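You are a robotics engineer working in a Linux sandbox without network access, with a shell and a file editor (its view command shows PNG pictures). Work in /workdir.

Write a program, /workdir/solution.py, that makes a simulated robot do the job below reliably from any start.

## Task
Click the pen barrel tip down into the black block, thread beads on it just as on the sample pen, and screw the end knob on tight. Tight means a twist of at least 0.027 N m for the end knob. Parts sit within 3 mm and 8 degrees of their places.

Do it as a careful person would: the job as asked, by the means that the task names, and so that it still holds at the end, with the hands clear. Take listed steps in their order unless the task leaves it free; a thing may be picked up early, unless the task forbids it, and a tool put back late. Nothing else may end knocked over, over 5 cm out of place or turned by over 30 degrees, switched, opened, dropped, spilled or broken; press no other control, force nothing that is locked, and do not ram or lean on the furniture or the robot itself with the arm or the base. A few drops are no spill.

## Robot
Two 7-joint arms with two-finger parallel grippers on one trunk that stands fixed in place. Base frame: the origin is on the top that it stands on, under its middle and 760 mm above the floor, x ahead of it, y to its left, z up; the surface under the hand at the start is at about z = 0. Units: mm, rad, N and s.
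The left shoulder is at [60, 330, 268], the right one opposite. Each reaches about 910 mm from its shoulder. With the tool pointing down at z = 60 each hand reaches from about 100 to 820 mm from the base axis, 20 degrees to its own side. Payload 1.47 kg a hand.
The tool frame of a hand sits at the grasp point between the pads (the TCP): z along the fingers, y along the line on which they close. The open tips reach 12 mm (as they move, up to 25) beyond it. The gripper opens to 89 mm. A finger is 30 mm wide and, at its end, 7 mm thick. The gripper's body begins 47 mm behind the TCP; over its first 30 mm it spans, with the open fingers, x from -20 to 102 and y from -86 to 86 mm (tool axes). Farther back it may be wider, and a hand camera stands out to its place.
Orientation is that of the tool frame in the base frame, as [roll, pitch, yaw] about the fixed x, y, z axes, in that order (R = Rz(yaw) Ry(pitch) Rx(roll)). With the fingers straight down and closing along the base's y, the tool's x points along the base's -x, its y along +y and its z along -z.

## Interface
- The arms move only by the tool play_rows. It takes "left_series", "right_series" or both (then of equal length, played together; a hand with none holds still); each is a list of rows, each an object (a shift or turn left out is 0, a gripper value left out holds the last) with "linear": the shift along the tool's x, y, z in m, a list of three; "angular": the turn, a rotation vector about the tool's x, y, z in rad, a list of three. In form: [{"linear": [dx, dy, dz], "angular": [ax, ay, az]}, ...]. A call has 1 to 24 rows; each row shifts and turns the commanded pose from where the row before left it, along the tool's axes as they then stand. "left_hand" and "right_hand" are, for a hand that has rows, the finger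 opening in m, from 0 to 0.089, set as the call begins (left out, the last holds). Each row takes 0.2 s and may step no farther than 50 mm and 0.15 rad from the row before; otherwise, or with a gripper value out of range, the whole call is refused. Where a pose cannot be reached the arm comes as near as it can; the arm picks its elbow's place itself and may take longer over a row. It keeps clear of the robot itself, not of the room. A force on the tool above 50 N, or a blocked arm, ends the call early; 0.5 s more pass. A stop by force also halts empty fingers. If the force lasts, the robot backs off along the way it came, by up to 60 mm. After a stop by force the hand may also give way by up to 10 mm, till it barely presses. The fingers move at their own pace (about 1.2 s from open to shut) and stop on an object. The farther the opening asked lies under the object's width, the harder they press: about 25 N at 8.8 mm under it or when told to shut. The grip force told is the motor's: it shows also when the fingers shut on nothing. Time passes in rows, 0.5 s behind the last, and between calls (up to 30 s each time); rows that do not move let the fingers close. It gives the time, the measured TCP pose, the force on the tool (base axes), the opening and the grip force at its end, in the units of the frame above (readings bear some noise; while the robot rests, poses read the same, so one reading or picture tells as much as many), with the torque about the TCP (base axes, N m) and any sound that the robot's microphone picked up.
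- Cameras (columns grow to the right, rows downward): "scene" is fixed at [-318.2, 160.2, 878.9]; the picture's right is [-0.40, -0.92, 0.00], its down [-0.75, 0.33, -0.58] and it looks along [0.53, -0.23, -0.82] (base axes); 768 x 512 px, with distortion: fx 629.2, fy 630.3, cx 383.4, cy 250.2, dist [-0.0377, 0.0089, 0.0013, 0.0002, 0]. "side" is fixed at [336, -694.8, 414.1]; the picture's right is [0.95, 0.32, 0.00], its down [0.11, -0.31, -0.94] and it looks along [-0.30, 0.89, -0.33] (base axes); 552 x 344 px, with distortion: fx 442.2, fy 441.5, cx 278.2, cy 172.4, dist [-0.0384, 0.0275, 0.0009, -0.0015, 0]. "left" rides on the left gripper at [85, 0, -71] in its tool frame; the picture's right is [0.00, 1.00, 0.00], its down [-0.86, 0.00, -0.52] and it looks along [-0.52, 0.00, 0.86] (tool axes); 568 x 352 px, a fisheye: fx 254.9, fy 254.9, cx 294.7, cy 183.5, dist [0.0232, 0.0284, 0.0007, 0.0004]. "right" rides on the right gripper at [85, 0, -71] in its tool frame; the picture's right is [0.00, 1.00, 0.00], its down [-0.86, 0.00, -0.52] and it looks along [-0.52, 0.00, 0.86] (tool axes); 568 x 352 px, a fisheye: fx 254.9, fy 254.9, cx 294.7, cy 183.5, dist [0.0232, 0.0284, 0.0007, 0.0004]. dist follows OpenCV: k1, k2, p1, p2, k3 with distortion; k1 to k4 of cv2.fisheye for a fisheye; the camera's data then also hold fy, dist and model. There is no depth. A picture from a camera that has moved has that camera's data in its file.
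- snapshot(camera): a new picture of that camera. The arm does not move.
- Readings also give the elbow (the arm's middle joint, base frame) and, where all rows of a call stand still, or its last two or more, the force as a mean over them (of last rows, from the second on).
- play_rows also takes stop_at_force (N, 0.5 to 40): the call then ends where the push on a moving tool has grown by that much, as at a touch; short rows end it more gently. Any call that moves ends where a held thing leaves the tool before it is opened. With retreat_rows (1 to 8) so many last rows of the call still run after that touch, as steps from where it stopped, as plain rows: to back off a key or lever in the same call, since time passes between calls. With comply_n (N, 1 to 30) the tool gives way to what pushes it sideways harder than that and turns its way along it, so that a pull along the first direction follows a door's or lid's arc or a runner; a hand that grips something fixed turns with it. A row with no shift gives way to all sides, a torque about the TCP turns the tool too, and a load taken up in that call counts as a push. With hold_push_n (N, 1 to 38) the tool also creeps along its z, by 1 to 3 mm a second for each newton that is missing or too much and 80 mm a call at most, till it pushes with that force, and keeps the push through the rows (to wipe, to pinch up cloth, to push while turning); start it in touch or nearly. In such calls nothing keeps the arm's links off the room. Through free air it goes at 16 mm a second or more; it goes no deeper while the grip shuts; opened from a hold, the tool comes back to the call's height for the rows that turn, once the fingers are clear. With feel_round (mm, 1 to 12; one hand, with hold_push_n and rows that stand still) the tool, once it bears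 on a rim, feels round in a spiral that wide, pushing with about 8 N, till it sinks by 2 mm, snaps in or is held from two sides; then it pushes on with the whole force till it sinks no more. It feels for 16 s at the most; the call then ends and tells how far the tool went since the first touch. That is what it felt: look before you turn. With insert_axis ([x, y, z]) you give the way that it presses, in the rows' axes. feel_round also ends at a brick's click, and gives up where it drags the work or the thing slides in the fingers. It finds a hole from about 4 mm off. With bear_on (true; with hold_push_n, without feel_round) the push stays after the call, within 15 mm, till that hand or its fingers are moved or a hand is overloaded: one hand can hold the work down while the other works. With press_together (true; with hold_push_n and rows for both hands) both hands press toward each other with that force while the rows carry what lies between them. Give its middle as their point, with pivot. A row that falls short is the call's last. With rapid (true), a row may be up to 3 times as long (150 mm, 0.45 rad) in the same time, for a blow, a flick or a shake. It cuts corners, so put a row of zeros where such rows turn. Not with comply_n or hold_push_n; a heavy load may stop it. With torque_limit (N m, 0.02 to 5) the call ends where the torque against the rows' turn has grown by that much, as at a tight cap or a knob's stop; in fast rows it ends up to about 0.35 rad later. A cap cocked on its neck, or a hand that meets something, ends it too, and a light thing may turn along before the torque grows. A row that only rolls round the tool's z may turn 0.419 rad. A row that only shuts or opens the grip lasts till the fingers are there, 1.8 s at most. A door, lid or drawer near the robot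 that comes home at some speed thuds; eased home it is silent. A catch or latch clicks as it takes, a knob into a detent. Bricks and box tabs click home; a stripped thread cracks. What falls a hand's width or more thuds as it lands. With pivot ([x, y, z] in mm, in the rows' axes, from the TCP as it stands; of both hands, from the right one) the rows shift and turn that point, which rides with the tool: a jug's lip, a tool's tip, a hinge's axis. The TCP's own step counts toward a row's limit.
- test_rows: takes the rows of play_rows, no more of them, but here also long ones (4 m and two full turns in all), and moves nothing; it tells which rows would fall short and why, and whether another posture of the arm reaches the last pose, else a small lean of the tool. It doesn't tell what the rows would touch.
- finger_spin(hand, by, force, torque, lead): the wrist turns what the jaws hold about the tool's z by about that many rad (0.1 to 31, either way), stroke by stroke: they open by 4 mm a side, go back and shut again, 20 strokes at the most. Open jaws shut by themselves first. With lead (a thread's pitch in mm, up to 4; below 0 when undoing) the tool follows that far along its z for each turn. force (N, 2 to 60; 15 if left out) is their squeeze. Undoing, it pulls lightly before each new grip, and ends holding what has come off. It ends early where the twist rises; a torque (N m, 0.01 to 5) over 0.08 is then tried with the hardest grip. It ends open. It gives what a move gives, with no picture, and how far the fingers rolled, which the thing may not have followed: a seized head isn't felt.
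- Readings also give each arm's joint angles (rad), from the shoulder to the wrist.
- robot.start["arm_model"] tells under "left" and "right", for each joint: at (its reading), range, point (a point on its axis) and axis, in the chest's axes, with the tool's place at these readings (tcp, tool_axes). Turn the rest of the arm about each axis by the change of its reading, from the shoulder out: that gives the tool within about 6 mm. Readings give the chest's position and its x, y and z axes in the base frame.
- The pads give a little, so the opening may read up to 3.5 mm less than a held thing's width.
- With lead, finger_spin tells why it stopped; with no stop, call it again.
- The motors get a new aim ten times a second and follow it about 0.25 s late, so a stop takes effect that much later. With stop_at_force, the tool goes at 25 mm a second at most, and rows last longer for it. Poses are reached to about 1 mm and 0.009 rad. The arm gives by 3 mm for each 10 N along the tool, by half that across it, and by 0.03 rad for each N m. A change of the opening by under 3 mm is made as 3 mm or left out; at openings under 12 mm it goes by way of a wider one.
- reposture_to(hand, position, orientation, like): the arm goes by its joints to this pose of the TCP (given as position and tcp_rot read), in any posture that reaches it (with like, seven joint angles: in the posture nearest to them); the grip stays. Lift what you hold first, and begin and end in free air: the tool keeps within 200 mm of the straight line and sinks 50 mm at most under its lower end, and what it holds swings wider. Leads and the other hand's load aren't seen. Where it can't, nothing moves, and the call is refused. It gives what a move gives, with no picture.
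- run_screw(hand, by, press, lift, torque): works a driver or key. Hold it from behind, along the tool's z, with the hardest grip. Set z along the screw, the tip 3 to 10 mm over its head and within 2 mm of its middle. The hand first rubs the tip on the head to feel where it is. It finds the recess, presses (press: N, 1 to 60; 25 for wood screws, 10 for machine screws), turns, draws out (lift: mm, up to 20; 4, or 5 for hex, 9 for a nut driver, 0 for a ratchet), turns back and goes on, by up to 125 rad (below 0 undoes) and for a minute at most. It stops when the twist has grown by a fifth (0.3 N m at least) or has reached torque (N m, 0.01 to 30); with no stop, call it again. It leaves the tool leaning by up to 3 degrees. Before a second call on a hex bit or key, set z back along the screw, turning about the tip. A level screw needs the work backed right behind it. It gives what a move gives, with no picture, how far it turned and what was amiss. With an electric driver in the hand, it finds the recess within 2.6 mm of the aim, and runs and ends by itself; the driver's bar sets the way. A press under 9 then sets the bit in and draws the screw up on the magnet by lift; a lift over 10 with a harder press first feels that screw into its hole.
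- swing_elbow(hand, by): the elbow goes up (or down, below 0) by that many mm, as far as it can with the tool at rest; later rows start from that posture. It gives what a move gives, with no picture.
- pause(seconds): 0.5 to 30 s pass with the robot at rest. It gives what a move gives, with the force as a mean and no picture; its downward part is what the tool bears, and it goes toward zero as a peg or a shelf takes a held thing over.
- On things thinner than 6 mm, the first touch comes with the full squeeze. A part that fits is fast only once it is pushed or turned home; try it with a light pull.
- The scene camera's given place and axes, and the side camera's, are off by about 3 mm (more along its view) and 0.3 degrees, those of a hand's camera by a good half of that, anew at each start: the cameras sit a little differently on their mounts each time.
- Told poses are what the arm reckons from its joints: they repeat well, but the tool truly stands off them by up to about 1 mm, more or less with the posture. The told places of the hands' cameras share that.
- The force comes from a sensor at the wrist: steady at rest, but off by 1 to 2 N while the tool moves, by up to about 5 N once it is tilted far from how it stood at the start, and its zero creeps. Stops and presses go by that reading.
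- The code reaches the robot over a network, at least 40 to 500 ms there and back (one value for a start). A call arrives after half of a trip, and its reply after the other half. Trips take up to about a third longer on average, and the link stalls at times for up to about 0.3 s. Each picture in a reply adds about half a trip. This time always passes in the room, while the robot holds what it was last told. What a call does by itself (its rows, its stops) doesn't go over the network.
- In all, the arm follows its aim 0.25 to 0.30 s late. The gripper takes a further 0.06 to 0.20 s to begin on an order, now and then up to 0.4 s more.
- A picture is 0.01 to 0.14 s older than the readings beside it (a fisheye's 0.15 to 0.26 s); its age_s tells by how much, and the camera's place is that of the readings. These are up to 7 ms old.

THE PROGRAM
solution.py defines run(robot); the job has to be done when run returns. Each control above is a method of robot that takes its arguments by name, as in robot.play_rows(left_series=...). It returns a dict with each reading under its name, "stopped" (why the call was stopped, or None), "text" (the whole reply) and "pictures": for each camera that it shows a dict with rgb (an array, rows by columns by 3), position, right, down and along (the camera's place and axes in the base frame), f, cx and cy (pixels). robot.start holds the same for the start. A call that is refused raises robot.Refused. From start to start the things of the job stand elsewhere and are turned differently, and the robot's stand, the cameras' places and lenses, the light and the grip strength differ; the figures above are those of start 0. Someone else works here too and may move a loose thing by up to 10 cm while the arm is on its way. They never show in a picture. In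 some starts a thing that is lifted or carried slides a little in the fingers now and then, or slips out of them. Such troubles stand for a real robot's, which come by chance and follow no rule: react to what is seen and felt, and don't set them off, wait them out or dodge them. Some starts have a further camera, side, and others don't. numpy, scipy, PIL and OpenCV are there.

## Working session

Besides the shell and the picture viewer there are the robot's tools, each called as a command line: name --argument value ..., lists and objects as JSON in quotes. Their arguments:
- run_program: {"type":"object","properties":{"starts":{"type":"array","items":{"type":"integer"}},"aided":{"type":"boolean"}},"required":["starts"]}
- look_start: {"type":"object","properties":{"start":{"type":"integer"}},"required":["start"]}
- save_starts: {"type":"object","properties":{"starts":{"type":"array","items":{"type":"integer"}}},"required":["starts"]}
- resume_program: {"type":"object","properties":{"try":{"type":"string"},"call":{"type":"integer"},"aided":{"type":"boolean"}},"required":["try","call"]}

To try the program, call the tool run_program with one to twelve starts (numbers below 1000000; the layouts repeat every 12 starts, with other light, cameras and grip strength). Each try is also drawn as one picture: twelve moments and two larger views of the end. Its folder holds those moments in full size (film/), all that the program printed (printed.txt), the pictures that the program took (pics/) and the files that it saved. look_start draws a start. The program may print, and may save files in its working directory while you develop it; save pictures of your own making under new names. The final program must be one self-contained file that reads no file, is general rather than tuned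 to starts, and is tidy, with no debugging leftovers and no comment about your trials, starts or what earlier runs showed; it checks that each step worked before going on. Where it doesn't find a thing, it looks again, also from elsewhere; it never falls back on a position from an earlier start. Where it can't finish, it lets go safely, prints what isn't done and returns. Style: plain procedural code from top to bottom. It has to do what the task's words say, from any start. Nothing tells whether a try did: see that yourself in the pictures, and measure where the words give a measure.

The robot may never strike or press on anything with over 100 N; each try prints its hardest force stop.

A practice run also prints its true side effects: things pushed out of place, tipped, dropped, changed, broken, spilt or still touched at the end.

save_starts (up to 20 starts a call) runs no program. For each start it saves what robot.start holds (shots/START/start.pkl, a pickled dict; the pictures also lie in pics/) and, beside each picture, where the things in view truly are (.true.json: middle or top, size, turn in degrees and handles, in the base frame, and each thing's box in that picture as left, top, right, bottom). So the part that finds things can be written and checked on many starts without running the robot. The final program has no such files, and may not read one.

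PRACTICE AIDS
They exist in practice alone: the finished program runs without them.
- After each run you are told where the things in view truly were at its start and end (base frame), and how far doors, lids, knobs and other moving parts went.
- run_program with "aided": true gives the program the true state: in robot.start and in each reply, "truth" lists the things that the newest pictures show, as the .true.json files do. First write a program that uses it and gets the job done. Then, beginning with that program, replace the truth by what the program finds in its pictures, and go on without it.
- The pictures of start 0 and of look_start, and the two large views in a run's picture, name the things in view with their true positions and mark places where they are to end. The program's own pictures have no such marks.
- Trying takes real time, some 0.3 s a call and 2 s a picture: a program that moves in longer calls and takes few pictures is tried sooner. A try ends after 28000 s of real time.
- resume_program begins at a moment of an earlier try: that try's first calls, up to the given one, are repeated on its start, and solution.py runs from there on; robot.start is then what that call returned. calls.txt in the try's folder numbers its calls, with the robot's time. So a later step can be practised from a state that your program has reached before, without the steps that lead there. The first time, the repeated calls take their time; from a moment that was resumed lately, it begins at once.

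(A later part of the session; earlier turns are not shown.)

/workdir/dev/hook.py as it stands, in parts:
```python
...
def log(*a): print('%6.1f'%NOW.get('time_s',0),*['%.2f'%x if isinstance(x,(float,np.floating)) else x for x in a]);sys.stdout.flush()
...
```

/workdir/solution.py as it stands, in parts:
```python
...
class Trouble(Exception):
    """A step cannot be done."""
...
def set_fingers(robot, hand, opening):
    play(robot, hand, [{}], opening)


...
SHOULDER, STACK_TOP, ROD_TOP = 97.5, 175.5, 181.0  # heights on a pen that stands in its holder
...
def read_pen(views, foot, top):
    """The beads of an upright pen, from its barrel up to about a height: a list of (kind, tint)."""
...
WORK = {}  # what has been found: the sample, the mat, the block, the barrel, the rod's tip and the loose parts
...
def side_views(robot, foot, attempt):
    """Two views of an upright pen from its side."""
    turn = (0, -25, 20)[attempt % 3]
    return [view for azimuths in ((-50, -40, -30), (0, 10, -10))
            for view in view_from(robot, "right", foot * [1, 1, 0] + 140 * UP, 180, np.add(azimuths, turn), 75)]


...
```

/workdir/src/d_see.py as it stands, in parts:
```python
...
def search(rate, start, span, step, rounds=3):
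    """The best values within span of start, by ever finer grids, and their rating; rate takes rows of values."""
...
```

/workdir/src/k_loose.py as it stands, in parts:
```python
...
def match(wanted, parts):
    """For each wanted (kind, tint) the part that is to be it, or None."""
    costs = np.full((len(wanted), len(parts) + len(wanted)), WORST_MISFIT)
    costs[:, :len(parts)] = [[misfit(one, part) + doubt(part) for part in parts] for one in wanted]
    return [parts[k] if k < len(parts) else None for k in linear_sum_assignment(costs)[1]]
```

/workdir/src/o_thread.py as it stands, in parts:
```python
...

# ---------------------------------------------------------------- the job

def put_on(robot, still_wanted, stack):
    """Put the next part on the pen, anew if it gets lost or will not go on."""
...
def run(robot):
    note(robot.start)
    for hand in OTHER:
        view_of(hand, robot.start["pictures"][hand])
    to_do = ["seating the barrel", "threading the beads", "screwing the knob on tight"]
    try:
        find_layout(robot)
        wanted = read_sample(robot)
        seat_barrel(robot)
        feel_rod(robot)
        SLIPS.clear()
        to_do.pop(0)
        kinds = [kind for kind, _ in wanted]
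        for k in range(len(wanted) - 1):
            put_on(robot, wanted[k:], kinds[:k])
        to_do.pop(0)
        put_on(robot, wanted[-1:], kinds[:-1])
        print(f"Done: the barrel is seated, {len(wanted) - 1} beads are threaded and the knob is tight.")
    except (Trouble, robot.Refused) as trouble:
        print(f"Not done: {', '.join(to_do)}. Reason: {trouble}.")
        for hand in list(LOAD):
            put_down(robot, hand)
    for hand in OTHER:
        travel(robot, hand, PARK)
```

```bash
cd /workdir && python3 - <<'EOF'
f='src/o_thread.py'
t=open(f).read()
a='''# ---------------------------------------------------------------- the job
'''
b='''def shows_beads(robot, beads):
    """Whether the pen, seen from its side, bears these beads, given as (kind, tint), in their order."""
    set_fingers(robot, "right", 89)
    for attempt in range(3):
        views = side_views(robot, WORK["tip"], attempt)
        seen = read_pen(views, WORK["tip"] * [1, 1, 0], STACK_TOP) if views else []
        log('final', len(views), ' '.join('%s%d,%d,%d' % (k[0], *t) for k, t in seen))  #DEV
        if [kind for kind, _ in seen] == [kind for kind, _ in beads]:
            apart = np.array([[np.linalg.norm(one - other) for _, other in beads] for _, one in seen])
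            log('apart', apart.diagonal().round(), (apart.diagonal() - apart.min(1)).round())  #DEV
            if (apart.diagonal() < apart.min(1) + 15).all():
                return True
    return False


# ---------------------------------------------------------------- the job
'''
assert t.count(a)==1
t=t.replace(a,b)
a='''        put_on(robot, wanted[-1:], kinds[:-1])
'''
b='''        put_on(robot, wanted[-1:], kinds[:-1])
        to_do = ["threading the beads as on the sample"]
        if not shows_beads(robot, wanted[:-1]):
            raise Trouble("the finished pen does not look like the sample")
'''
assert t.count(a)==1
t=t.replace(a,b)
open(f,'w').write(t)
EOF
./mk.sh dev/hook.py; wc -l solution.py
```

```text
1903 solution.py
```

run_program --starts '[240,241,242,243,244,245,246,247,248,249,250,251]' --aided true

```text
start 240: the program ran to its end; ended at 1082 s after 632 calls; force stops 0; side effects: none; picture: runs/039_start240/film.png
truly, at the start (base frame, mm): steel pen block middle [164.0, 2.0, 24.0], turned -104.0 degrees; round bead middle [79.0, 159.0, 12.0], turned -94.0 degrees; spacer bead middle [42.0, 246.0, 9.0], turned -94.0 degrees; round bead middle [125.0, 198.0, 12.0], turned -94.0 degrees; spacer bead middle [33.0, 121.0, 9.0], turned -94.0 degrees; round bead middle [85.0, 243.0, 12.0], turned -94.0 degrees; spacer bead middle [122.0, 156.0, 9.0], turned -94.0 degrees; round bead middle [39.0, 204.0, 12.0], turned -94.0 degrees; spacer bead middle [76.0, 118.0, 9.0], turned -94.0 degrees; round bead middle [118.0, 114.0, 12.0], turned -94.0 degrees; pen barrel middle [93.0, -114.0, 20.0], turned -144.0 degrees; end knob middle [82.0, 201.0, 13.0], turned -94.0 degrees; beaded pen middle [481.0, 70.0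, 13.0], turned -108.0 degrees; rainbow slider bag middle [550.0, 50.0, 7.0], turned -90.0 degrees; mesh gift bag middle [499.0, 43.0, 1.0], turned -90.0 degrees; satin pouch middle [461.0, 30.0, 2.0], turned -90.0 degrees
truly, at the end (base frame, mm): steel pen block middle [164.0, 2.0, 24.0], turned -104.0 degrees; round bead middle [164.0, 2.0, 103.0], turned -61.0 degrees; spacer bead middle [164.0, 1.0, 161.0], turned -161.0 degrees; round bead middle [164.0, 1.0, 120.0], turned 17.0 degrees; spacer bead middle [164.0, 1.0, 128.0], turned 97.0 degrees; round bead middle [164.0, 1.0, 136.0], turned -170.0 degrees; spacer bead middle [164.0, 2.0, 144.0], turned -130.0 degrees; round bead middle [164.0, 1.0, 152.0], turned 27.0 degrees; spacer bead middle [164.0, 1.0, 112.0], turned -88.0 degrees; round bead middle [164.0, 1.0, 169.0], turned -77.0 degrees; pen barrel middle [164.0, 2.0, 96.0], turned 127.0 degrees; end knob middle [164.0, 1.0, 183.0], turned 33.0 degrees; rubber stamp middle [480.0, 550.0, 39.0], turned -80.0 degrees; ink pad middle [460.0, 680.0, 8.0], turned -90.0 degrees; filled resin mould middle [505.0, -450.0, 7.0], turned -90.0 degrees; badge blank middle [640.0, 590.0, 3.0], turned -90.0 degrees
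truly, parts that move: flamingo pencil pouch flap turns from 0 (shut) to 40 (open) degrees: -0 at the start, -0 to -0 on the way, -0 at the end; flamingo pencil pouch zip slider slides from 0 (shut) to 209 (open) mm: 0 at the start, 0 to 0 on the way, 0 at the end; badge press lever turns from -80 (shut) to 6 (open) degrees: -80 at the start, -80 to -80 on the way, -80 at the end; postal scale tare button slides from 0 (shut) to 2 (open) mm: -0 at the start, -0 to -0 on the way, -0 at the end; mesh zip pouch zip slider slides from 0 (shut) to 181 (open) mm: 0 at the start, 0 to 0 on the way, 0 at the end; mesh zip pouch flap turns from 0 (shut) to 40 (open) degrees: -0 at the start, -0 to -0 on the way, -0 at the end

start 241: the program ran to its end; ended at 1204 s after 561 calls; force stops 0; side effects: none; picture: runs/039_start241/film.png
truly, at the start (base frame, mm): steel pen block middle [103.0, 18.0, 24.0], turned -94.0 degrees; round bead middle [85.0, 149.0, 12.0], turned -87.0 degrees; spacer bead middle [39.0, 231.0, 9.0], turned -87.0 degrees; round bead middle [126.0, 193.0, 12.0], turned -87.0 degrees; spacer bead middle [44.0, 105.0, 9.0], turned -87.0 degrees; round bead middle [82.0, 233.0, 12.0], turned -87.0 degrees; spacer bead middle [128.0, 151.0, 9.0], turned -87.0 degrees; round bead middle [40.0, 189.0, 12.0], turned -87.0 degrees; spacer bead middle [87.0, 107.0, 9.0], turned -87.0 degrees; round bead middle [130.0, 109.0, 12.0], turned -87.0 degrees; pen barrel middle [90.0, -115.0, 20.0], turned 179.0 degrees; end knob middle [83.0, 191.0, 13.0], turned -87.0 degrees; sample pen middle [202.0, 140.0, 100.0], turned -90.0 degrees; flamingo pencil pouch flap middle [340.0, 72.0, 13.0], turned to -0.0 degrees (shut 0.0,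 open 40.0); gem painting kit middle [417.0, 11.0, 10.0], turned -90.0 degrees; flamingo pencil pouch middle [335.0, 69.0, 10.0], turned -90.0 degrees
truly, at the end (base frame, mm): steel pen block middle [103.0, 18.0, 24.0], turned -94.0 degrees; round bead middle [104.0, 18.0, 103.0], turned -48.0 degrees; spacer bead middle [103.0, 19.0, 161.0], turned 46.0 degrees; round bead middle [104.0, 18.0, 120.0], turned -121.0 degrees; spacer bead middle [103.0, 18.0, 128.0], turned -105.0 degrees; round bead middle [104.0, 18.0, 136.0], turned 155.0 degrees; spacer bead middle [103.0, 18.0, 144.0], turned -130.0 degrees; round bead middle [103.0, 18.0, 152.0], turned -51.0 degrees; spacer bead middle [103.0, 19.0, 112.0], turned -105.0 degrees; round bead middle [103.0, 18.0, 169.0], turned -63.0 degrees; pen barrel middle [103.0, 18.0, 96.0], turned 144.0 degrees; end knob middle [104.0, 18.0, 183.0], turned -43.0 degrees; rubber stamp middle [480.0, 550.0, 39.0], turned -80.0 degrees; ink pad middle [460.0, 680.0, 8.0], turned -90.0 degrees; filled resin mould middle [505.0, -450.0, 7.0], turned -90.0 degrees; badge blank middle [640.0, 590.0, 3.0], turned -90.0 degrees
truly, parts that move: flamingo pencil pouch flap turns from 0 (shut) to 40 (open) degrees: -0 at the start, -0 to -0 on the way, -0 at the end; badge press lever turns from -80 (shut) to 6 (open) degrees: -80 at the start, -80 to -80 on the way, -80 at the end; flamingo pencil pouch zip slider slides from 0 (shut) to 209 (open) mm: 0 at the start, 0 to 0 on the way, 0 at the end; mesh zip pouch flap turns from 0 (shut) to 40 (open) degrees: -0 at the start, -0 to -0 on the way, -0 at the end

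start 242: the program ran to its end; ended at 866 s after 530 calls; force stops 0; side effects: none; picture: runs/039_start242/film.png
truly, at the start (base frame, mm): steel pen block middle [90.0, -77.0, 24.0], turned -90.0 degrees; round bead middle [22.0, 130.0, 12.0], turned -95.0 degrees; spacer bead middle [-13.0, 218.0, 9.0], turned -95.0 degrees; round bead middle [69.0, 168.0, 12.0], turned -95.0 degrees; spacer bead middle [-24.0, 92.0, 9.0], turned -95.0 degrees; round bead middle [30.0, 214.0, 12.0], turned -95.0 degrees; spacer bead middle [65.0, 126.0, 9.0], turned -95.0 degrees; round bead middle [-17.0, 176.0, 12.0], turned -95.0 degrees; spacer bead middle [19.0, 88.0, 9.0], turned -95.0 degrees; round bead middle [61.0, 84.0, 12.0], turned -95.0 degrees; pen barrel middle [79.0, -187.0, 20.0], turned -160.0 degrees; end knob middle [26.0, 172.0, 13.0], turned -95.0 degrees; rubber stamp middle [430.0, 500.0, 39.0], turned -80.0 degrees; flamingo pencil pouch zip slider middle [346.0, 119.0, 25.0], slid to 0.0 (shut 0.0, open 209.0); beaded pen middle [431.0, 20.0, 13.0], turned -108.0 degrees; sample pen middle [152.0, 90.0, 100.0], turned -90.0 degrees
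truly, at the end (base frame, mm): steel pen block middle [90.0, -77.0, 24.0], turned -90.0 degrees; round bead middle [90.0, -76.0, 103.0], turned -96.0 degrees; spacer bead middle [89.0, -76.0, 112.0], turned 123.0 degrees; round bead middle [89.0, -76.0, 120.0], turned -115.0 degrees; spacer bead middle [90.0, -75.0, 144.0], turned -117.0 degrees; round bead middle [89.0, -75.0, 136.0], turned -110.0 degrees; spacer bead middle [89.0, -76.0, 128.0], turned -151.0 degrees; round bead middle [89.0, -75.0, 152.0], turned -118.0 degrees; spacer bead middle [89.0, -75.0, 161.0], turned -124.0 degrees; round bead middle [89.0, -75.0, 169.0], turned -122.0 degrees; pen barrel middle [90.0, -77.0, 96.0], turned 149.0 degrees; end knob middle [89.0, -75.0, 183.0], turned -95.0 degrees; rubber stamp middle [430.0, 500.0, 39.0], turned -80.0 degrees; ink pad middle [410.0, 630.0, 8.0], turned -90.0 degrees; filled resin mould middle [455.0, -500.0, 7.0], turned -90.0 degrees; badge blank middle [590.0, 540.0, 3.0], turned -90.0 degrees
truly, parts that move: flamingo pencil pouch zip slider slides from 0 (shut) to 209 (open) mm: 0 at the start, 0 to 0 on the way, 0 at the end; badge press lever turns from -80 (shut) to 6 (open) degrees: -80 at the start, -80 to -80 on the way, -80 at the end; flamingo pencil pouch flap turns from 0 (shut) to 40 (open) degrees: -0 at the start, -0 to -0 on the way, -0 at the end; stapler arm turns from 0 (shut) to 9 (open) degrees: -0 at the start, -0 to -0 on the way, -0 at the end; postal scale tare button slides from 0 (shut) to 2 (open) mm: -0 at the start, -0 to -0 on the way, -0 at the end; badge press die slide slides from 0 (shut) to 85 (open) mm: 85 at the start, 85 to 85 on the way, 85 at the end

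start 243: the program ran to its end; ended at 836 s after 465 calls; force stops 0; side effects: none; picture: runs/039_start243/film.png
truly, at the start (base frame, mm): steel pen block middle [103.0, -61.0, 24.0], turned -74.0 degrees; round bead middle [19.0, 135.0, 12.0], turned -91.0 degrees; spacer bead middle [-23.0, 219.0, 9.0], turned -91.0 degrees; round bead middle [63.0, 176.0, 12.0], turned -91.0 degrees; spacer bead middle [-25.0, 93.0, 9.0], turned -91.0 degrees; round bead middle [20.0, 219.0, 12.0], turned -91.0 degrees; spacer bead middle [62.0, 134.0, 9.0], turned -91.0 degrees; round bead middle [-23.0, 177.0, 12.0], turned -91.0 degrees; spacer bead middle [18.0, 93.0, 9.0], turned -91.0 degrees; round bead middle [61.0, 92.0, 12.0], turned -91.0 degrees; pen barrel middle [-39.0, -155.0, 20.0], turned 147.0 degrees; end knob middle [20.0, 177.0, 13.0], turned -91.0 degrees; rubber stamp middle [430.0, 500.0, 39.0], turned -80.0 degrees; beaded pen middle [431.0, 20.0, 13.0], turned -108.0 degrees; rainbow slider bag middle [500.0, 0.0, 7.0], turned -90.0 degrees; ink pad middle [410.0, 630.0, 8.0], turned -90.0 degrees
truly, at the end (base frame, mm): steel pen block middle [103.0, -61.0, 24.0], turned -74.0 degrees; round bead middle [102.0, -60.0, 103.0], turned -103.0 degrees; spacer bead middle [102.0, -61.0, 112.0], turned 178.0 degrees; round bead middle [102.0, -61.0, 120.0], turned -118.0 degrees; spacer bead middle [103.0, -61.0, 144.0], turned 149.0 degrees; round bead middle [103.0, -60.0, 136.0], turned -28.0 degrees; spacer bead middle [103.0, -61.0, 128.0], turned -126.0 degrees; round bead middle [103.0, -61.0, 152.0], turned -121.0 degrees; spacer bead middle [102.0, -61.0, 161.0], turned -142.0 degrees; round bead middle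 [102.0, -61.0, 169.0], turned -124.0 degrees; pen barrel middle [102.0, -61.0, 96.0], turned 156.0 degrees; end knob middle [102.0, -61.0, 183.0], turned -113.0 degrees; badge press lever middle [772.0, 630.0, 250.0], turned to -80.0 degrees (shut -80.0, open 6.0); rubber stamp middle [430.0, 500.0, 39.0], turned -80.0 degrees; ink pad middle [410.0, 630.0, 8.0], turned -90.0 degrees; filled resin mould middle [455.0, -500.0, 7.0], turned -90.0 degrees
truly, parts that move: badge press lever turns from -80 (shut) to 6 (open) degrees: -80 at the start, -80 to -80 on the way, -80 at the end; flamingo pencil pouch flap turns from 0 (shut) to 40 (open) degrees: -0 at the start, -0 to -0 on the way, -0 at the end; flamingo pencil pouch zip slider slides from 0 (shut) to 209 (open) mm: 0 at the start, 0 to 0 on the way, 0 at the end; stapler arm turns from 0 (shut) to 9 (open) degrees: -0 at the start, -0 to -0 on the way, -0 at the end

start 244: the program ran to its end; ended at 907 s after 518 calls; force stops 0; side effects: none; picture: runs/039_start244/film.png
truly, at the start (base frame, mm): steel pen block middle [159.0, -9.0, 24.0], turned -110.0 degrees; round bead middle [59.0, 150.0, 12.0], turned -72.0 degrees; spacer bead middle [-9.0, 216.0, 9.0], turned -72.0 degrees; round bead middle [86.0, 203.0, 12.0], turned -72.0 degrees; spacer bead middle [31.0, 96.0, 9.0], turned -72.0 degrees; round bead middle [32.0, 230.0, 12.0], turned -72.0 degrees; spacer bead middle [100.0, 163.0, 9.0], turned -72.0 degrees; round bead middle [5.0, 176.0, 12.0], turned -72.0 degrees; spacer bead middle [72.0, 110.0, 9.0], turned -72.0 degrees; round bead middle [113.0, 124.0, 12.0], turned -72.0 degrees; pen barrel middle [90.0, -124.0, 20.0], turned 148.0 degrees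; end knob middle [45.0, 190.0, 13.0], turned -72.0 degrees; beaded pen middle [481.0, 70.0, 13.0], turned -108.0 degrees; gem painting kit middle [417.0, 11.0, 10.0], turned -90.0 degrees; satin pouch middle [461.0, 30.0, 2.0], turned -90.0 degrees; mesh gift bag middle [499.0, 43.0, 1.0], turned -90.0 degrees
truly, at the end (base frame, mm): steel pen block middle [159.0, -9.0, 24.0], turned -110.0 degrees; round bead middle [159.0, -9.0, 103.0], turned -41.0 degrees; spacer bead middle [160.0, -9.0, 161.0], turned -23.0 degrees; round bead middle [160.0, -9.0, 120.0], turned -18.0 degrees; spacer bead middle [160.0, -9.0, 144.0], turned -127.0 degrees; round bead middle [159.0, -9.0, 136.0], turned -87.0 degrees; spacer bead middle [160.0, -9.0, 128.0], turned -127.0 degrees; round bead middle [160.0, -9.0, 152.0], turned -111.0 degrees; spacer bead middle [159.0, -9.0, 112.0], turned -143.0 degrees; round bead middle [160.0, -9.0, 169.0], turned -47.0 degrees; pen barrel middle [159.0, -9.0, 96.0], turned 123.0 degrees; end knob middle [160.0, -9.0, 183.0], turned -31.0 degrees; rubber stamp middle [480.0, 550.0, 39.0], turned -80.0 degrees; ink pad middle [460.0, 680.0, 8.0], turned -90.0 degrees; filled resin mould middle [505.0, -450.0, 7.0], turned -90.0 degrees; badge blank middle [640.0, 590.0, 3.0], turned -90.0 degrees
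truly, parts that move: flamingo pencil pouch flap turns from 0 (shut) to 40 (open) degrees: -0 at the start, -0 to -0 on the way, -0 at the end; flamingo pencil pouch zip slider slides from 0 (shut) to 209 (open) mm: 0 at the start, 0 to 0 on the way, 0 at the end; badge press lever turns from -80 (shut) to 6 (open) degrees: -80 at the start, -80 to -80 on the way, -80 at the end; mesh zip pouch zip slider slides from 0 (shut) to 181 (open) mm: 0 at the start, 0 to 0 on the way, 0 at the end; mesh zip pouch flap turns from 0 (shut) to 40 (open) degrees: -0 at the start, -0 to -0 on the way, -0 at the end

start 245: the program ran to its end; ended at 822 s after 460 calls; force stops 0; side effects: none; picture: runs/039_start245/film.png
truly, at the start (base frame, mm): steel pen block middle [107.0, -65.0, 24.0], turned -107.0 degrees; round bead middle [6.0, 131.0, 12.0], turned -93.0 degrees; spacer bead middle [-33.0, 217.0, 9.0], turned -93.0 degrees; round bead middle [51.0, 171.0, 12.0], turned -93.0 degrees; spacer bead middle [-39.0, 92.0, 9.0], turned -93.0 degrees; round bead middle [10.0, 215.0, 12.0], turned -93.0 degrees; spacer bead middle [49.0, 129.0, 9.0], turned -93.0 degrees; round bead middle [-35.0, 175.0, 12.0], turned -93.0 degrees; spacer bead middle [4.0, 89.0, 9.0], turned -93.0 degrees; round bead middle [47.0, 87.0, 12.0], turned -93.0 degrees; pen barrel middle [40.0, -167.0, 20.0], turned -164.0 degrees; end knob middle [8.0, 173.0, 13.0], turned -93.0 degrees; beaded pen middle [431.0, 20.0, 13.0], turned -108.0 degrees; rainbow slider bag middle [500.0, 0.0, 7.0], turned -90.0 degrees; blossom lanyard middle [484.0, 65.0, 6.0], turned -90.0 degrees; mesh gift bag middle [449.0, -7.0, 1.0], turned -90.0 degrees
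truly, at the end (base frame, mm): steel pen block middle [107.0, -65.0, 24.0], turned -107.0 degrees; round bead middle [108.0, -64.0, 103.0], turned -69.0 degrees; spacer bead middle [108.0, -64.0, 112.0], turned -106.0 degrees; round bead middle [108.0, -64.0, 120.0], turned -108.0 degrees; spacer bead middle [108.0, -63.0, 144.0], turned -69.0 degrees; round bead middle [108.0, -64.0, 136.0], turned -26.0 degrees; spacer bead middle [108.0, -64.0, 128.0], turned -116.0 degrees; round bead middle [108.0, -63.0, 152.0], turned -100.0 degrees; spacer bead middle [108.0, -63.0, 161.0], turned -135.0 degrees; round bead middle [108.0, -63.0, 169.0], turned -135.0 degrees; pen barrel middle [108.0, -64.0, 96.0], turned -167.0 degrees; end knob middle [109.0, -64.0, 183.0], turned -92.0 degrees; badge press lever middle [772.0, 630.0, 250.0], turned to -80.0 degrees (shut -80.0, open 6.0); rubber stamp middle [430.0, 500.0, 39.0], turned -80.0 degrees; ink pad middle [410.0, 630.0, 8.0], turned -90.0 degrees; filled resin mould middle [455.0, -500.0, 7.0], turned -90.0 degrees
truly, parts that move: badge press lever turns from -80 (shut) to 6 (open) degrees: -80 at the start, -80 to -80 on the way, -80 at the end; flamingo pencil pouch flap turns from 0 (shut) to 40 (open) degrees: -0 at the start, -0 to -0 on the way, -0 at the end; flamingo pencil pouch zip slider slides from 0 (shut) to 209 (open) mm: 0 at the start, 0 to 0 on the way, 0 at the end; stapler arm turns from 0 (shut) to 9 (open) degrees: -0 at the start, -0 to -0 on the way, -0 at the end

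start 246: the program ran to its end; ended at 1208 s after 682 calls; force stops 0; side effects: none; picture: runs/039_start246/film.png
truly, at the start (base frame, mm): steel pen block middle [108.0, 11.0, 24.0], turned -89.0 degrees; round bead middle [55.0, 155.0, 12.0], turned -101.0 degrees; spacer bead middle [29.0, 245.0, 9.0], turned -101.0 degrees; round bead middle [105.0, 187.0, 12.0], turned -101.0 degrees; spacer bead middle [4.0, 122.0, 9.0], turned -101.0 degrees; round bead middle [71.0, 237.0, 12.0], turned -101.0 degrees; spacer bead middle [97.0, 146.0, 9.0], turned -101.0 degrees; round bead middle [21.0, 204.0, 12.0], turned -101.0 degrees; spacer bead middle [47.0, 113.0, 9.0], turned -101.0 degrees; round bead middle [89.0, 105.0, 12.0], turned -101.0 degrees; pen barrel middle [142.0, -113.0, 20.0], turned 155.0 degrees; end knob middle [63.0, 196.0, 13.0], turned -101.0 degrees; beaded pen middle [481.0, 70.0, 13.0], turned -108.0 degrees; gem painting kit middle [417.0, 11.0, 10.0], turned -90.0 degrees; satin pouch middle [461.0, 30.0, 2.0], turned -90.0 degrees; rubber stamp middle [480.0, 550.0, 39.0], turned -80.0 degrees
truly, at the end (base frame, mm): steel pen block middle [108.0, 11.0, 24.0], turned -89.0 degrees; round bead middle [107.0, 12.0, 103.0], turned -79.0 degrees; spacer bead middle [107.0, 12.0, 161.0], turned -122.0 degrees; round bead middle [108.0, 11.0, 120.0], turned -169.0 degrees; spacer bead middle [107.0, 11.0, 144.0], turned 87.0 degrees; round bead middle [107.0, 11.0, 136.0], turned 171.0 degrees; spacer bead middle [107.0, 11.0, 128.0], turned -139.0 degrees; round bead middle [107.0, 12.0, 152.0], turned 100.0 degrees; spacer bead middle [107.0, 11.0, 112.0], turned -141.0 degrees; round bead middle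 [107.0, 12.0, 169.0], turned 126.0 degrees; pen barrel middle [108.0, 11.0, 96.0], turned 136.0 degrees; end knob middle [108.0, 11.0, 183.0], turned -70.0 degrees; rubber stamp middle [480.0, 550.0, 39.0], turned -80.0 degrees; ink pad middle [460.0, 680.0, 8.0], turned -90.0 degrees; filled resin mould middle [505.0, -450.0, 7.0], turned -90.0 degrees; badge blank middle [640.0, 590.0, 3.0], turned -90.0 degrees
truly, parts that move: flamingo pencil pouch flap turns from 0 (shut) to 40 (open) degrees: -0 at the start, -0 to -0 on the way, -0 at the end; flamingo pencil pouch zip slider slides from 0 (shut) to 209 (open) mm: 0 at the start, 0 to 0 on the way, 0 at the end; badge press lever turns from -80 (shut) to 6 (open) degrees: -80 at the start, -80 to -80 on the way, -80 at the end; mesh zip pouch flap turns from 0 (shut) to 40 (open) degrees: -0 at the start, -0 to -0 on the way, -0 at the end

start 247: the program ran to its end; ended at 902 s after 496 calls; force stops 0; side effects: none; picture: runs/039_start247/film.png
truly, at the start (base frame, mm): steel pen block middle [166.0, 9.0, 24.0], turned -105.0 degrees; round bead middle [19.0, 138.0, 12.0], turned -82.0 degrees; spacer bead middle [-35.0, 215.0, 9.0], turned -82.0 degrees; round bead middle [56.0, 185.0, 12.0], turned -82.0 degrees; spacer bead middle [-18.0, 91.0, 9.0], turned -82.0 degrees; round bead middle [7.0, 221.0, 12.0], turned -82.0 degrees; spacer bead middle [61.0, 144.0, 9.0], turned -82.0 degrees; round bead middle [-29.0, 174.0, 12.0], turned -82.0 degrees; spacer bead middle [24.0, 96.0, 9.0], turned -82.0 degrees; round bead middle [67.0, 102.0, 12.0], turned -82.0 degrees; pen barrel middle [43.0, -113.0, 20.0], turned 160.0 degrees; end knob middle [13.0, 180.0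, 13.0], turned -82.0 degrees; beaded pen middle [481.0, 70.0, 13.0], turned -108.0 degrees; gem painting kit middle [417.0, 11.0, 10.0], turned -90.0 degrees; satin pouch middle [461.0, 30.0, 2.0], turned -90.0 degrees; mesh gift bag middle [499.0, 43.0, 1.0], turned -90.0 degrees
truly, at the end (base frame, mm): steel pen block middle [166.0, 9.0, 24.0], turned -105.0 degrees; round bead middle [166.0, 9.0, 103.0], turned -65.0 degrees; spacer bead middle [166.0, 8.0, 112.0], turned -83.0 degrees; round bead middle [166.0, 8.0, 120.0], turned 113.0 degrees; spacer bead middle [166.0, 8.0, 144.0], turned 143.0 degrees; round bead middle [166.0, 8.0, 136.0], turned -37.0 degrees; spacer bead middle [166.0, 8.0, 128.0], turned -168.0 degrees; round bead middle [166.0, 9.0, 152.0], turned -128.0 degrees; spacer bead middle [166.0, 8.0, 161.0], turned -127.0 degrees; round bead middle [166.0, 8.0, 169.0], turned -127.0 degrees; pen barrel middle [166.0, 9.0, 96.0], turned 121.0 degrees; end knob middle [166.0, 8.0, 183.0], turned -110.0 degrees; rubber stamp middle [480.0, 550.0, 39.0], turned -80.0 degrees; ink pad middle [460.0, 680.0, 8.0], turned -90.0 degrees; filled resin mould middle [505.0, -450.0, 7.0], turned -90.0 degrees; postal scale middle [310.0, -510.0, 9.0], turned -90.0 degrees
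truly, parts that move: flamingo pencil pouch flap turns from 0 (shut) to 40 (open) degrees: -0 at the start, -0 to -0 on the way, -0 at the end; flamingo pencil pouch zip slider slides from 0 (shut) to 209 (open) mm: 0 at the start, 0 to 0 on the way, 0 at the end; stapler arm turns from 0 (shut) to 9 (open) degrees: -0 at the start, -0 to -0 on the way, -0 at the end; mesh zip pouch flap turns from 0 (shut) to 40 (open) degrees: -0 at the start, -0 to -0 on the way, -0 at the end

start 248: the program ran to its end; ended at 1135 s after 590 calls; force stops 0; side effects: none; picture: runs/039_start248/film.png
truly, at the start (base frame, mm): steel pen block middle [139.0, 5.0, 24.0], turned -119.0 degrees; round bead middle [34.0, 138.0, 12.0], turned -86.0 degrees; spacer bead middle [-15.0, 218.0, 9.0], turned -86.0 degrees; round bead middle [74.0, 183.0, 12.0], turned -86.0 degrees; spacer bead middle [-5.0, 93.0, 9.0], turned -86.0 degrees; round bead middle [28.0, 222.0, 12.0], turned -86.0 degrees; spacer bead middle [77.0, 141.0, 9.0], turned -86.0 degrees; round bead middle [-12.0, 177.0, 12.0], turned -86.0 degrees; spacer bead middle [37.0, 96.0, 9.0], turned -86.0 degrees; round bead middle [80.0, 100.0, 12.0], turned -86.0 degrees; pen barrel middle [40.0, -93.0, 20.0], turned -176.0 degrees; end knob middle [31.0, 180.0, 13.0], turned -86.0 degrees; rubber stamp middle [480.0, 550.0, 39.0], turned -80.0 degrees; beaded pen middle [481.0, 70.0, 13.0], turned -108.0 degrees; gem painting kit middle [417.0, 11.0, 10.0], turned -90.0 degrees; ink pad middle [460.0, 680.0, 8.0], turned -90.0 degrees
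truly, at the end (base frame, mm): steel pen block middle [139.0, 5.0, 24.0], turned -119.0 degrees; round bead middle [140.0, 6.0, 103.0], turned -145.0 degrees; spacer bead middle [141.0, 6.0, 112.0], turned 174.0 degrees; round bead middle [140.0, 6.0, 120.0], turned -37.0 degrees; spacer bead middle [140.0, 6.0, 144.0], turned -107.0 degrees; round bead middle [141.0, 7.0, 136.0], turned 156.0 degrees; spacer bead middle [141.0, 6.0, 128.0], turned -124.0 degrees; round bead middle [141.0, 7.0, 152.0], turned -101.0 degrees; spacer bead middle [141.0, 7.0, 161.0], turned -110.0 degrees; round bead middle [141.0, 7.0, 169.0], turned 141.0 degrees; pen barrel middle [140.0, 6.0, 96.0], turned -177.0 degrees; end knob middle [141.0, 7.0, 183.0], turned -98.0 degrees; rubber stamp middle [480.0, 550.0, 39.0], turned -80.0 degrees; ink pad middle [460.0, 680.0, 8.0], turned -90.0 degrees; filled resin mould middle [505.0, -450.0, 7.0], turned -90.0 degrees; postal scale middle [310.0, -510.0, 9.0], turned -90.0 degrees
truly, parts that move: flamingo pencil pouch flap turns from 0 (shut) to 40 (open) degrees: -0 at the start, -0 to -0 on the way, -0 at the end; flamingo pencil pouch zip slider slides from 0 (shut) to 209 (open) mm: 0 at the start, 0 to 0 on the way, 0 at the end; badge press lever turns from -80 (shut) to 6 (open) degrees: -80 at the start, -80 to -80 on the way, -80 at the end

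start 249: the program ran to its end; ended at 690 s after 400 calls; force stops 0; side effects: none; picture: runs/039_start249/film.png
truly, at the start (base frame, mm): steel pen block middle [168.0, -3.0, 24.0], turned -99.0 degrees; round bead middle [61.0, 136.0, 12.0], turned -76.0 degrees; spacer bead middle [-1.0, 207.0, 9.0], turned -76.0 degrees; round bead middle [92.0, 188.0, 12.0], turned -76.0 degrees; spacer bead middle [29.0, 85.0, 9.0], turned -76.0 degrees; round bead middle [40.0, 218.0, 12.0], turned -76.0 degrees; spacer bead middle [103.0, 147.0, 9.0], turned -76.0 degrees; round bead middle [9.0, 167.0, 12.0], turned -76.0 degrees; spacer bead middle [71.0, 96.0, 9.0], turned -76.0 degrees; round bead middle [113.0, 106.0, 12.0], turned -76.0 degrees; pen barrel middle [129.0, -106.0, 20.0], turned 177.0 degrees; end knob middle [51.0, 177.0, 13.0], turned -76.0 degrees; rubber stamp middle [480.0, 550.0, 39.0], turned -80.0 degrees; sample pen middle [202.0, 140.0, 100.0], turned -90.0 degrees; order card middle [270.0, 610.0, 0.0], turned -86.0 degrees; flamingo pencil pouch flap middle [340.0, 72.0, 13.0], turned to -0.0 degrees (shut 0.0, open 40.0)
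truly, at the end (base frame, mm): steel pen block middle [168.0, -3.0, 24.0], turned -99.0 degrees; round bead middle [168.0, -4.0, 103.0], turned -28.0 degrees; spacer bead middle [167.0, -4.0, 112.0], turned -95.0 degrees; round bead middle [167.0, -4.0, 120.0], turned 65.0 degrees; spacer bead middle [168.0, -4.0, 144.0], turned -109.0 degrees; round bead middle [168.0, -4.0, 136.0], turned -27.0 degrees; spacer bead middle [168.0, -3.0, 128.0], turned -101.0 degrees; round bead middle [168.0, -4.0, 152.0], turned -112.0 degrees; spacer bead middle [168.0, -4.0, 161.0], turned -28.0 degrees; round bead middle [168.0, -4.0, 169.0], turned -71.0 degrees; pen barrel middle [167.0, -4.0, 96.0], turned 138.0 degrees; end knob middle [167.0, -4.0, 183.0], turned -77.0 degrees; rubber stamp middle [480.0, 550.0, 39.0], turned -80.0 degrees; ink pad middle [460.0, 680.0, 8.0], turned -90.0 degrees; filled resin mould middle [505.0, -450.0, 7.0], turned -90.0 degrees; badge blank middle [640.0, 590.0, 3.0], turned -90.0 degrees
truly, parts that move: flamingo pencil pouch flap turns from 0 (shut) to 40 (open) degrees: -0 at the start, -0 to -0 on the way, -0 at the end; flamingo pencil pouch zip slider slides from 0 (shut) to 209 (open) mm: 0 at the start, 0 to 0 on the way, 0 at the end; badge press lever turns from -80 (shut) to 6 (open) degrees: -80 at the start, -80 to -80 on the way, -80 at the end; mesh zip pouch flap turns from 0 (shut) to 40 (open) degrees: -0 at the start, -0 to -0 on the way, -0 at the end; stapler arm turns from 0 (shut) to 9 (open) degrees: -0 at the start, -0 to -0 on the way, -0 at the end

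start 250: the program ran to its end; ended at 866 s after 456 calls; force stops 0; side effects: none; picture: runs/039_start250/film.png
truly, at the start (base frame, mm): steel pen block middle [143.0, -21.0, 24.0], turned -102.0 degrees; round bead middle [36.0, 138.0, 12.0], turned -78.0 degrees; spacer bead middle [-23.0, 212.0, 9.0], turned -78.0 degrees; round bead middle [70.0, 188.0, 12.0], turned -78.0 degrees; spacer bead middle [3.0, 88.0, 9.0], turned -78.0 degrees; round bead middle [19.0, 220.0, 12.0], turned -78.0 degrees; spacer bead middle [79.0, 147.0, 9.0], turned -78.0 degrees; round bead middle [-14.0, 171.0, 12.0], turned -78.0 degrees; spacer bead middle [45.0, 97.0, 9.0], turned -78.0 degrees; round bead middle [87.0, 106.0, 12.0], turned -78.0 degrees; pen barrel middle [111.0, -119.0, 20.0], turned -162.0 degrees; end knob middle [28.0, 179.0, 13.0], turned -78.0 degrees; sample pen middle [202.0, 140.0, 100.0], turned -90.0 degrees; flamingo pencil pouch flap middle [340.0, 72.0, 13.0], turned to -0.0 degrees (shut 0.0, open 40.0); gem painting kit middle [417.0, 11.0, 10.0], turned -90.0 degrees; flamingo pencil pouch zip slider middle [396.0, 169.0, 25.0], slid to 0.0 (shut 0.0, open 209.0)
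truly, at the end (base frame, mm): steel pen block middle [143.0, -21.0, 24.0], turned -102.0 degrees; round bead middle [143.0, -22.0, 104.0], turned -54.0 degrees; spacer bead middle [143.0, -22.0, 112.0], turned 160.0 degrees; round bead middle [143.0, -23.0, 120.0], turned -30.0 degrees; spacer bead middle [144.0, -22.0, 144.0], turned -71.0 degrees; round bead middle [144.0, -23.0, 136.0], turned 62.0 degrees; spacer bead middle [144.0, -22.0, 128.0], turned -119.0 degrees; round bead middle [144.0, -23.0, 153.0], turned -116.0 degrees; spacer bead middle [144.0, -23.0, 161.0], turned -116.0 degrees; round bead middle [145.0, -23.0, 169.0], turned 153.0 degrees; pen barrel middle [143.0, -22.0, 96.0], turned 136.0 degrees; end knob middle [144.0, -23.0, 183.0], turned -97.0 degrees; rubber stamp middle [480.0, 550.0, 39.0], turned -80.0 degrees; ink pad middle [460.0, 680.0, 8.0], turned -90.0 degrees; filled resin mould middle [505.0, -450.0, 7.0], turned -90.0 degrees; badge blank middle [640.0, 590.0, 3.0], turned -90.0 degrees
truly, parts that move: flamingo pencil pouch flap turns from 0 (shut) to 40 (open) degrees: -0 at the start, -0 to -0 on the way, -0 at the end; flamingo pencil pouch zip slider slides from 0 (shut) to 209 (open) mm: 0 at the start, 0 to 0 on the way, 0 at the end; badge press lever turns from -80 (shut) to 6 (open) degrees: -80 at the start, -80 to -80 on the way, -80 at the end; mesh zip pouch flap turns from 0 (shut) to 40 (open) degrees: -0 at the start, -0 to -0 on the way, -0 at the end

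start 251: the program ran to its end; ended at 767 s after 452 calls; force stops 0; side effects: none; picture: runs/039_start251/film.png
truly, at the start (base frame, mm): steel pen block middle [163.0, 11.0, 24.0], turned -101.0 degrees; round bead middle [35.0, 149.0, 12.0], turned -83.0 degrees; spacer bead middle [-18.0, 227.0, 9.0], turned -83.0 degrees; round bead middle [73.0, 196.0, 12.0], turned -83.0 degrees; spacer bead middle [-3.0, 102.0, 9.0], turned -83.0 degrees; round bead middle [25.0, 232.0, 12.0], turned -83.0 degrees; spacer bead middle [78.0, 154.0, 9.0], turned -83.0 degrees; round bead middle [-13.0, 186.0, 12.0], turned -83.0 degrees; spacer bead middle [40.0, 107.0, 9.0], turned -83.0 degrees; round bead middle [83.0, 112.0, 12.0], turned -83.0 degrees; pen barrel middle [54.0, -120.0, 20.0], turned -174.0 degrees; end knob middle [30.0, 191.0, 13.0], turned -83.0 degrees; beaded pen middle [481.0, 70.0, 13.0], turned -108.0 degrees; gem painting kit middle [417.0, 11.0, 10.0], turned -90.0 degrees; satin pouch middle [461.0, 30.0, 2.0], turned -90.0 degrees; mesh gift bag middle [499.0, 43.0, 1.0], turned -90.0 degrees
truly, at the end (base frame, mm): steel pen block middle [163.0, 11.0, 24.0], turned -101.0 degrees; round bead middle [164.0, 10.0, 103.0], turned -52.0 degrees; spacer bead middle [164.0, 9.0, 112.0], turned 60.0 degrees; round bead middle [164.0, 9.0, 120.0], turned -33.0 degrees; spacer bead middle [164.0, 8.0, 144.0], turned -117.0 degrees; round bead middle [165.0, 9.0, 136.0], turned -68.0 degrees; spacer bead middle [164.0, 9.0, 128.0], turned -108.0 degrees; round bead middle [165.0, 8.0, 152.0], turned -99.0 degrees; spacer bead middle [165.0, 8.0, 161.0], turned -110.0 degrees; round bead middle [165.0, 8.0,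 169.0], turned -126.0 degrees; pen barrel middle [164.0, 10.0, 96.0], turned 139.0 degrees; end knob middle [165.0, 8.0, 183.0], turned -37.0 degrees; rubber stamp middle [480.0, 550.0, 39.0], turned -80.0 degrees; ink pad middle [460.0, 680.0, 8.0], turned -90.0 degrees; filled resin mould middle [505.0, -450.0, 7.0], turned -90.0 degrees; badge blank middle [640.0, 590.0, 3.0], turned -90.0 degrees
truly, parts that move: flamingo pencil pouch flap turns from 0 (shut) to 40 (open) degrees: -0 at the start, -0 to -0 on the way, -0 at the end; flamingo pencil pouch zip slider slides from 0 (shut) to 209 (open) mm: 0 at the start, 0 to 0 on the way, 0 at the end; badge press lever turns from -80 (shut) to 6 (open) degrees: -80 at the start, -80 to -80 on the way, -80 at the end; mesh zip pouch zip slider slides from 0 (shut) to 181 (open) mm: 0 at the start, 0 to 0 on the way, 0 at the end; mesh zip pouch flap turns from 0 (shut) to 40 (open) degrees: -0 at the start, -0 to -0 on the way, -0 at the end
```

```bash
cd /workdir && for d in runs/039*; do echo "== ${d##*start}"; grep -E 'final|apart|Done|Not done|CRASH' $d/log.txt | cut -c1-150; done
```

```text
== 240
1076.3 final 2 r73,-29,14 s75,24,73 r75,50,68 s79,6,20 r67,9,24 s79,8,20 r76,49,25 s76,28,75 r71,41,-15
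1076.3 apart [6. 6. 4. 1. 2. 4. 5. 5. 7.] [0. 3. 0. 0. 0. 3. 0. 0. 0.]
Done: the barrel is seated, 9 beads are threaded and the knob is tight.
== 241
1195.8 final 2 r75,-30,13 s77,23,72 r77,50,67 s80,9,21 r68,9,23 s80,8,20 r78,51,25 s76,28,75 r72,43,-18
1195.8 apart [7. 2. 4. 5. 5. 2. 9. 8. 8.] [0. 0. 0. 1. 0. 0. 0. 0. 0.]
Done: the barrel is seated, 9 beads are threaded and the knob is tight.
== 242
 859.5 final 2 r75,-31,18 s77,24,75 r78,51,73 s80,12,33 r68,10,27 s81,9,24 r78,51,29 s77,23,75 r72,41,-11
 859.5 apart [ 8.  4.  7. 15.  7.  4.  9.  1. 11.] [0. 3. 0. 1. 0. 0. 0. 0. 0.]
Done: the barrel is seated, 9 beads are threaded and the knob is tight.
== 243
 830.1 final 2 r79,-30,11 s82,20,71 r82,47,68 s85,3,16 r72,6,19 s85,5,15 r82,48,22 s82,20,70 r77,40,-21
 830.1 apart [7. 2. 5. 1. 2. 2. 8. 4. 9.] [0. 0. 0. 0. 0. 0. 0. 1. 0.]
Done: the barrel is seated, 9 beads are threaded and the knob is tight.
== 244
 900.8 final 2 r76,-27,3 s77,22,72 r78,45,62 s81,7,11 r68,8,14 s80,9,12 r78,47,15 s76,22,68 r73,43,-28
 900.8 apart [ 5. 10.  3.  3.  4.  7.  4.  6.  6.] [0. 2. 0. 0. 0. 2. 0. 0. 0.]
Done: the barrel is seated, 9 beads are threaded and the knob is tight.
== 245
 815.1 final 2 r75,-28,12 s78,21,72 r78,47,67 s81,3,14 r68,7,21 s80,6,18 r79,46,23 s77,22,66 r73,39,-17
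 815.1 apart [6. 7. 4. 1. 3. 1. 7. 6. 9.] [0. 3. 0. 0. 0. 0. 0. 0. 0.]
Done: the barrel is seated, 9 beads are threaded and the knob is tight.
== 246
1201.5 final 2 r76,-31,17 s79,27,76 r79,52,72 s82,11,28 r69,11,27 s81,10,24 r80,52,29 s80,23,73 r74,42,-11
1201.5 apart [ 6.  8.  7.  6.  6.  5.  9.  2. 10.] [0. 4. 0. 0. 0. 2. 0. 0. 0.]
Done: the barrel is seated, 9 beads are threaded and the knob is tight.
== 247
 895.9 final 2 r74,-30,13 s78,22,72 r77,51,68 s81,8,24 r68,9,23 s80,9,24 r78,51,29 s77,26,73 r72,42,-12
 895.9 apart [ 4.  4.  3.  5.  3.  4.  6.  2. 10.] [0. 0. 0. 1. 0. 0. 0. 0. 0.]
Done: the barrel is seated, 9 beads are threaded and the knob is tight.
== 248
1127.9 final 2 r75,-30,11 s78,21,71 r77,45,66 s82,5,18 r68,6,19 s81,7,17 r79,48,24 s77,20,71 r73,40,-19
1127.9 apart [ 5.  4.  3.  1.  2.  2.  8.  1. 13.] [0. 2. 0. 0. 0. 0. 0. 0. 0.]
Done: the barrel is seated, 9 beads are threaded and the knob is tight.
== 249
 683.8 final 2 r74,-31,11 s76,16,71 r76,41,64 s79,6,22 r67,5,20 s79,4,17 r77,44,21 s76,17,69 r71,37,-24
 683.8 apart [5. 3. 3. 9. 2. 4. 4. 3. 4.] [0. 0. 0. 7. 0. 0. 0. 2. 0.]
Done: the barrel is seated, 9 beads are threaded and the knob is tight.
== 250
 859.2 final 2 r74,-27,19 s77,26,74 r78,50,69 s80,12,26 r69,10,24 s81,9,25 r78,50,30 s78,28,73 r72,41,-10
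 859.2 apart [11.  7.  6. 11.  6.  4. 11.  7. 16.] [0. 1. 0. 6. 0. 0. 0. 0. 0.]
Done: the barrel is seated, 9 beads are threaded and the knob is tight.
== 251
 760.7 final 2 r76,-27,7 s79,21,72 r79,47,65 s82,6,13 r69,7,16 s81,7,12 r80,47,19 s79,19,66 r73,40,-24
 760.7 apart [ 6.  6.  2.  3.  2.  1.  5.  4. 12.] [0. 4. 0. 0. 0. 0. 0. 1. 0.]
Done: the barrel is seated, 9 beads are threaded and the knob is tight.
```

```bash
cd /workdir && python3 - <<'EOF'
import glob,re
for d in sorted(glob.glob('runs/037*')+glob.glob('runs/039*')):
    L=[l.rstrip() for l in open(d+'/log.txt') if not re.search(r'   want|   extra| go [a-z]* score',l)]
    ev=[]
    for i,l in enumerate(L):
        m=re.match(r'\s*([\d.]+) grip ([\d.]+)',l)
        if m:
            nxt=[x for x in L[i+1:i+12] if not re.search('drift|detour',x)][:2]
            s=' | '.join(x.strip()[:38] for x in nxt)
            if not re.search(r'bring_to_rod|aim| put ',s): ev.append('%s gap %s -> %s'%(m[1],m[2],s))
        if 'barrel held' in l and sum('barrel held' in x for x in L)>1: ev.append(l.strip())
    print(d[5:],len([l for l in L if ' raked ' in l]),'rakes',len([l for l in L if ' put ' in l]),'puts');
    for e in ev: print('     ',e)
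EOF
```

```text
037_start216 1 rakes 4 puts
037_start217 2 rakes 4 puts
037_start218 0 rakes 2 puts
037_start219 0 rakes 2 puts
037_start220 0 rakes 2 puts
037_start221 0 rakes 2 puts
037_start222 2 rakes 4 puts
037_start223 0 rakes 2 puts
      76.6 barrel held False 24.80
      84.1 barrel held False 24.80
      99.8 barrel held True 12.80
037_start224 0 rakes 2 puts
037_start225 0 rakes 0 puts
037_start226 0 rakes 2 puts
037_start227 0 rakes 2 puts
039_start240 2 rakes 4 puts
039_start241 2 rakes 2 puts
039_start242 0 rakes 2 puts
039_start243 0 rakes 2 puts
039_start244 0 rakes 2 puts
039_start245 0 rakes 2 puts
039_start246 5 rakes 4 puts
039_start247 0 rakes 2 puts
039_start248 1 rakes 4 puts
039_start249 0 rakes 0 puts
039_start250 0 rakes 2 puts
039_start251 0 rakes 2 puts
```

```bash
cd /workdir && awk '$1>395 && $1<530' runs/037_start217/log.txt | grep -v '  want\|  extra\| go [a-z]* score' | cut -c1-150; echo; awk '$1<101' runs/037_start223/log.txt | grep -v '  want\|  extra\| go [a-z]* score' | cut -c1-170 | tail -22; grep -n 'log(' src/m_seat.py | cut -c1-200
```

```text
 398.9 grip 15.70 floor 0.33 now 0.43 [0.2 0.2 0.3]
 404.0 put [ 67.58 147.94   9.12] True
 421.2 shot 29 survey
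 428.8 shot 30 survey
 439.6 shot 31 survey
 442.6 mat [ 84.  170.    6.  -87.5] 4.04
 455.4 shot 32 survey
 465.8 shot 33 survey
 476.1 shot 34 survey
 501.0 shot 35 look_closer
 508.3 shot 36 look_closer
 516.2 shot 37 look_closer
 519.7 closer [ 57.32 142.18   6.  ] ((array([ 58.43, 142.33,  11.5 ]), np.float32(1.4460984), array([0., 0., 1.])), np.float32(0.6704851), np.float64
 519.7 fetch round [ 58.43 142.33   6.  ] (np.float32(1.4460984), array([0., 0., 1.])) attempt 2
 527.3 shot 38 grip_part
 527.3 near round [-0.14 -0.27  0.  ] [1.71 1.6  1.52] [64.  3. 12.] misfit 0.43 TRUE round [58.0, 143.0, 12.0] off [ 0.3 -0.9 -0.5] tilt 0

  45.8 shot 7 survey
  48.2 mat [ 16.  158.    6.  -82.5] 4.15
  52.2 shot 8 locate_block
  54.6 block [166.    8.5  48. ] -15.00 7.31 TRUE steel [166.0, 9.0, 24.0] off [ 0.  -0.5 24. ] tilt 0
  54.6 barrel [  19.77 -104.25   19.5   -18.23] 3.09
  54.6 barrel choices [(15, 'left', 15), (15, 'left', 25), (11, 'left', 35), (15, 'left', 5), (-16, 'right', 15), (-12, 'right', 25), (-9, 'right', 35), (-7, 'right', 5)]
  71.0 shot 9 pick_up_barrel
  73.7 shot 10 pick_up_barrel
  73.7 barrel near [  17.52 -106.      6.    -19.48] 4.19 TRUE pen b [43.0, -113.0, 20.0] off [ -1.9  -1.3 -14. ] tilt 90
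  76.6 barrel held False 24.80
  76.6 barrel [  17.52 -106.      6.    -19.48] 4.19
  76.6 barrel choices [(15, 'left', 8), (15, 'left', 0), (15, 'left', 14), (-14, 'right', 8), (0, 'right', 0), (-21, 'right', 14)]
  78.5 shot 11 pick_up_barrel
  81.2 shot 12 pick_up_barrel
  81.2 barrel near [  20.27 -104.75   19.5   -20.73] 4.41 TRUE pen b [43.0, -113.0, 20.0] off [ 0.6 -0.6 -0.5] tilt 90
  84.1 barrel held False 24.80
  84.1 barrel [  20.27 -104.75   19.5   -20.73] 4.41
  84.1 barrel choices [(15, 'left', 15), (15, 'left', 25), (12, 'left', 35), (15, 'left', 5), (-21, 'right', 15), (-20, 'right', 25), (-15, 'right', 35), (-9, 'right', 5)
  86.0 shot 13 pick_up_barrel
  88.7 shot 14 pick_up_barrel
  88.7 barrel near [  20.52 -105.     19.5   -20.73] 4.28 TRUE pen b [43.0, -113.0, 20.0] off [ 0.9 -0.9 -0.5] tilt 90
  99.8 barrel held True 12.80
25:    log('barrel choices', [(round(c[0]), c[1], c[2]) for c in choices])  #DEV
43:    log('barrel near', found, rating, true_near(found[:3] + 25 * heading(found[3]), ['pen barrel']))  #DEV
58:    log('barrel held', holds(hand), gap(hand))  #DEV
70:        log('block', top, yaw, rating, true_near(top, ['steel pen block']) if views else '')  #DEV
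76:        log('block far', top, yaw, rating)  #DEV
94:    log('jam', depth, push)  #DEV
114:    log('hole', offset, rating, 'gap', gap(hand), 'az', azimuth(axes[:, 2]), corner)  #DEV
123:            log('feed', clicked, depth, force(hand))  #DEV
139:        log('barrel', barrel, rating)  #DEV
```

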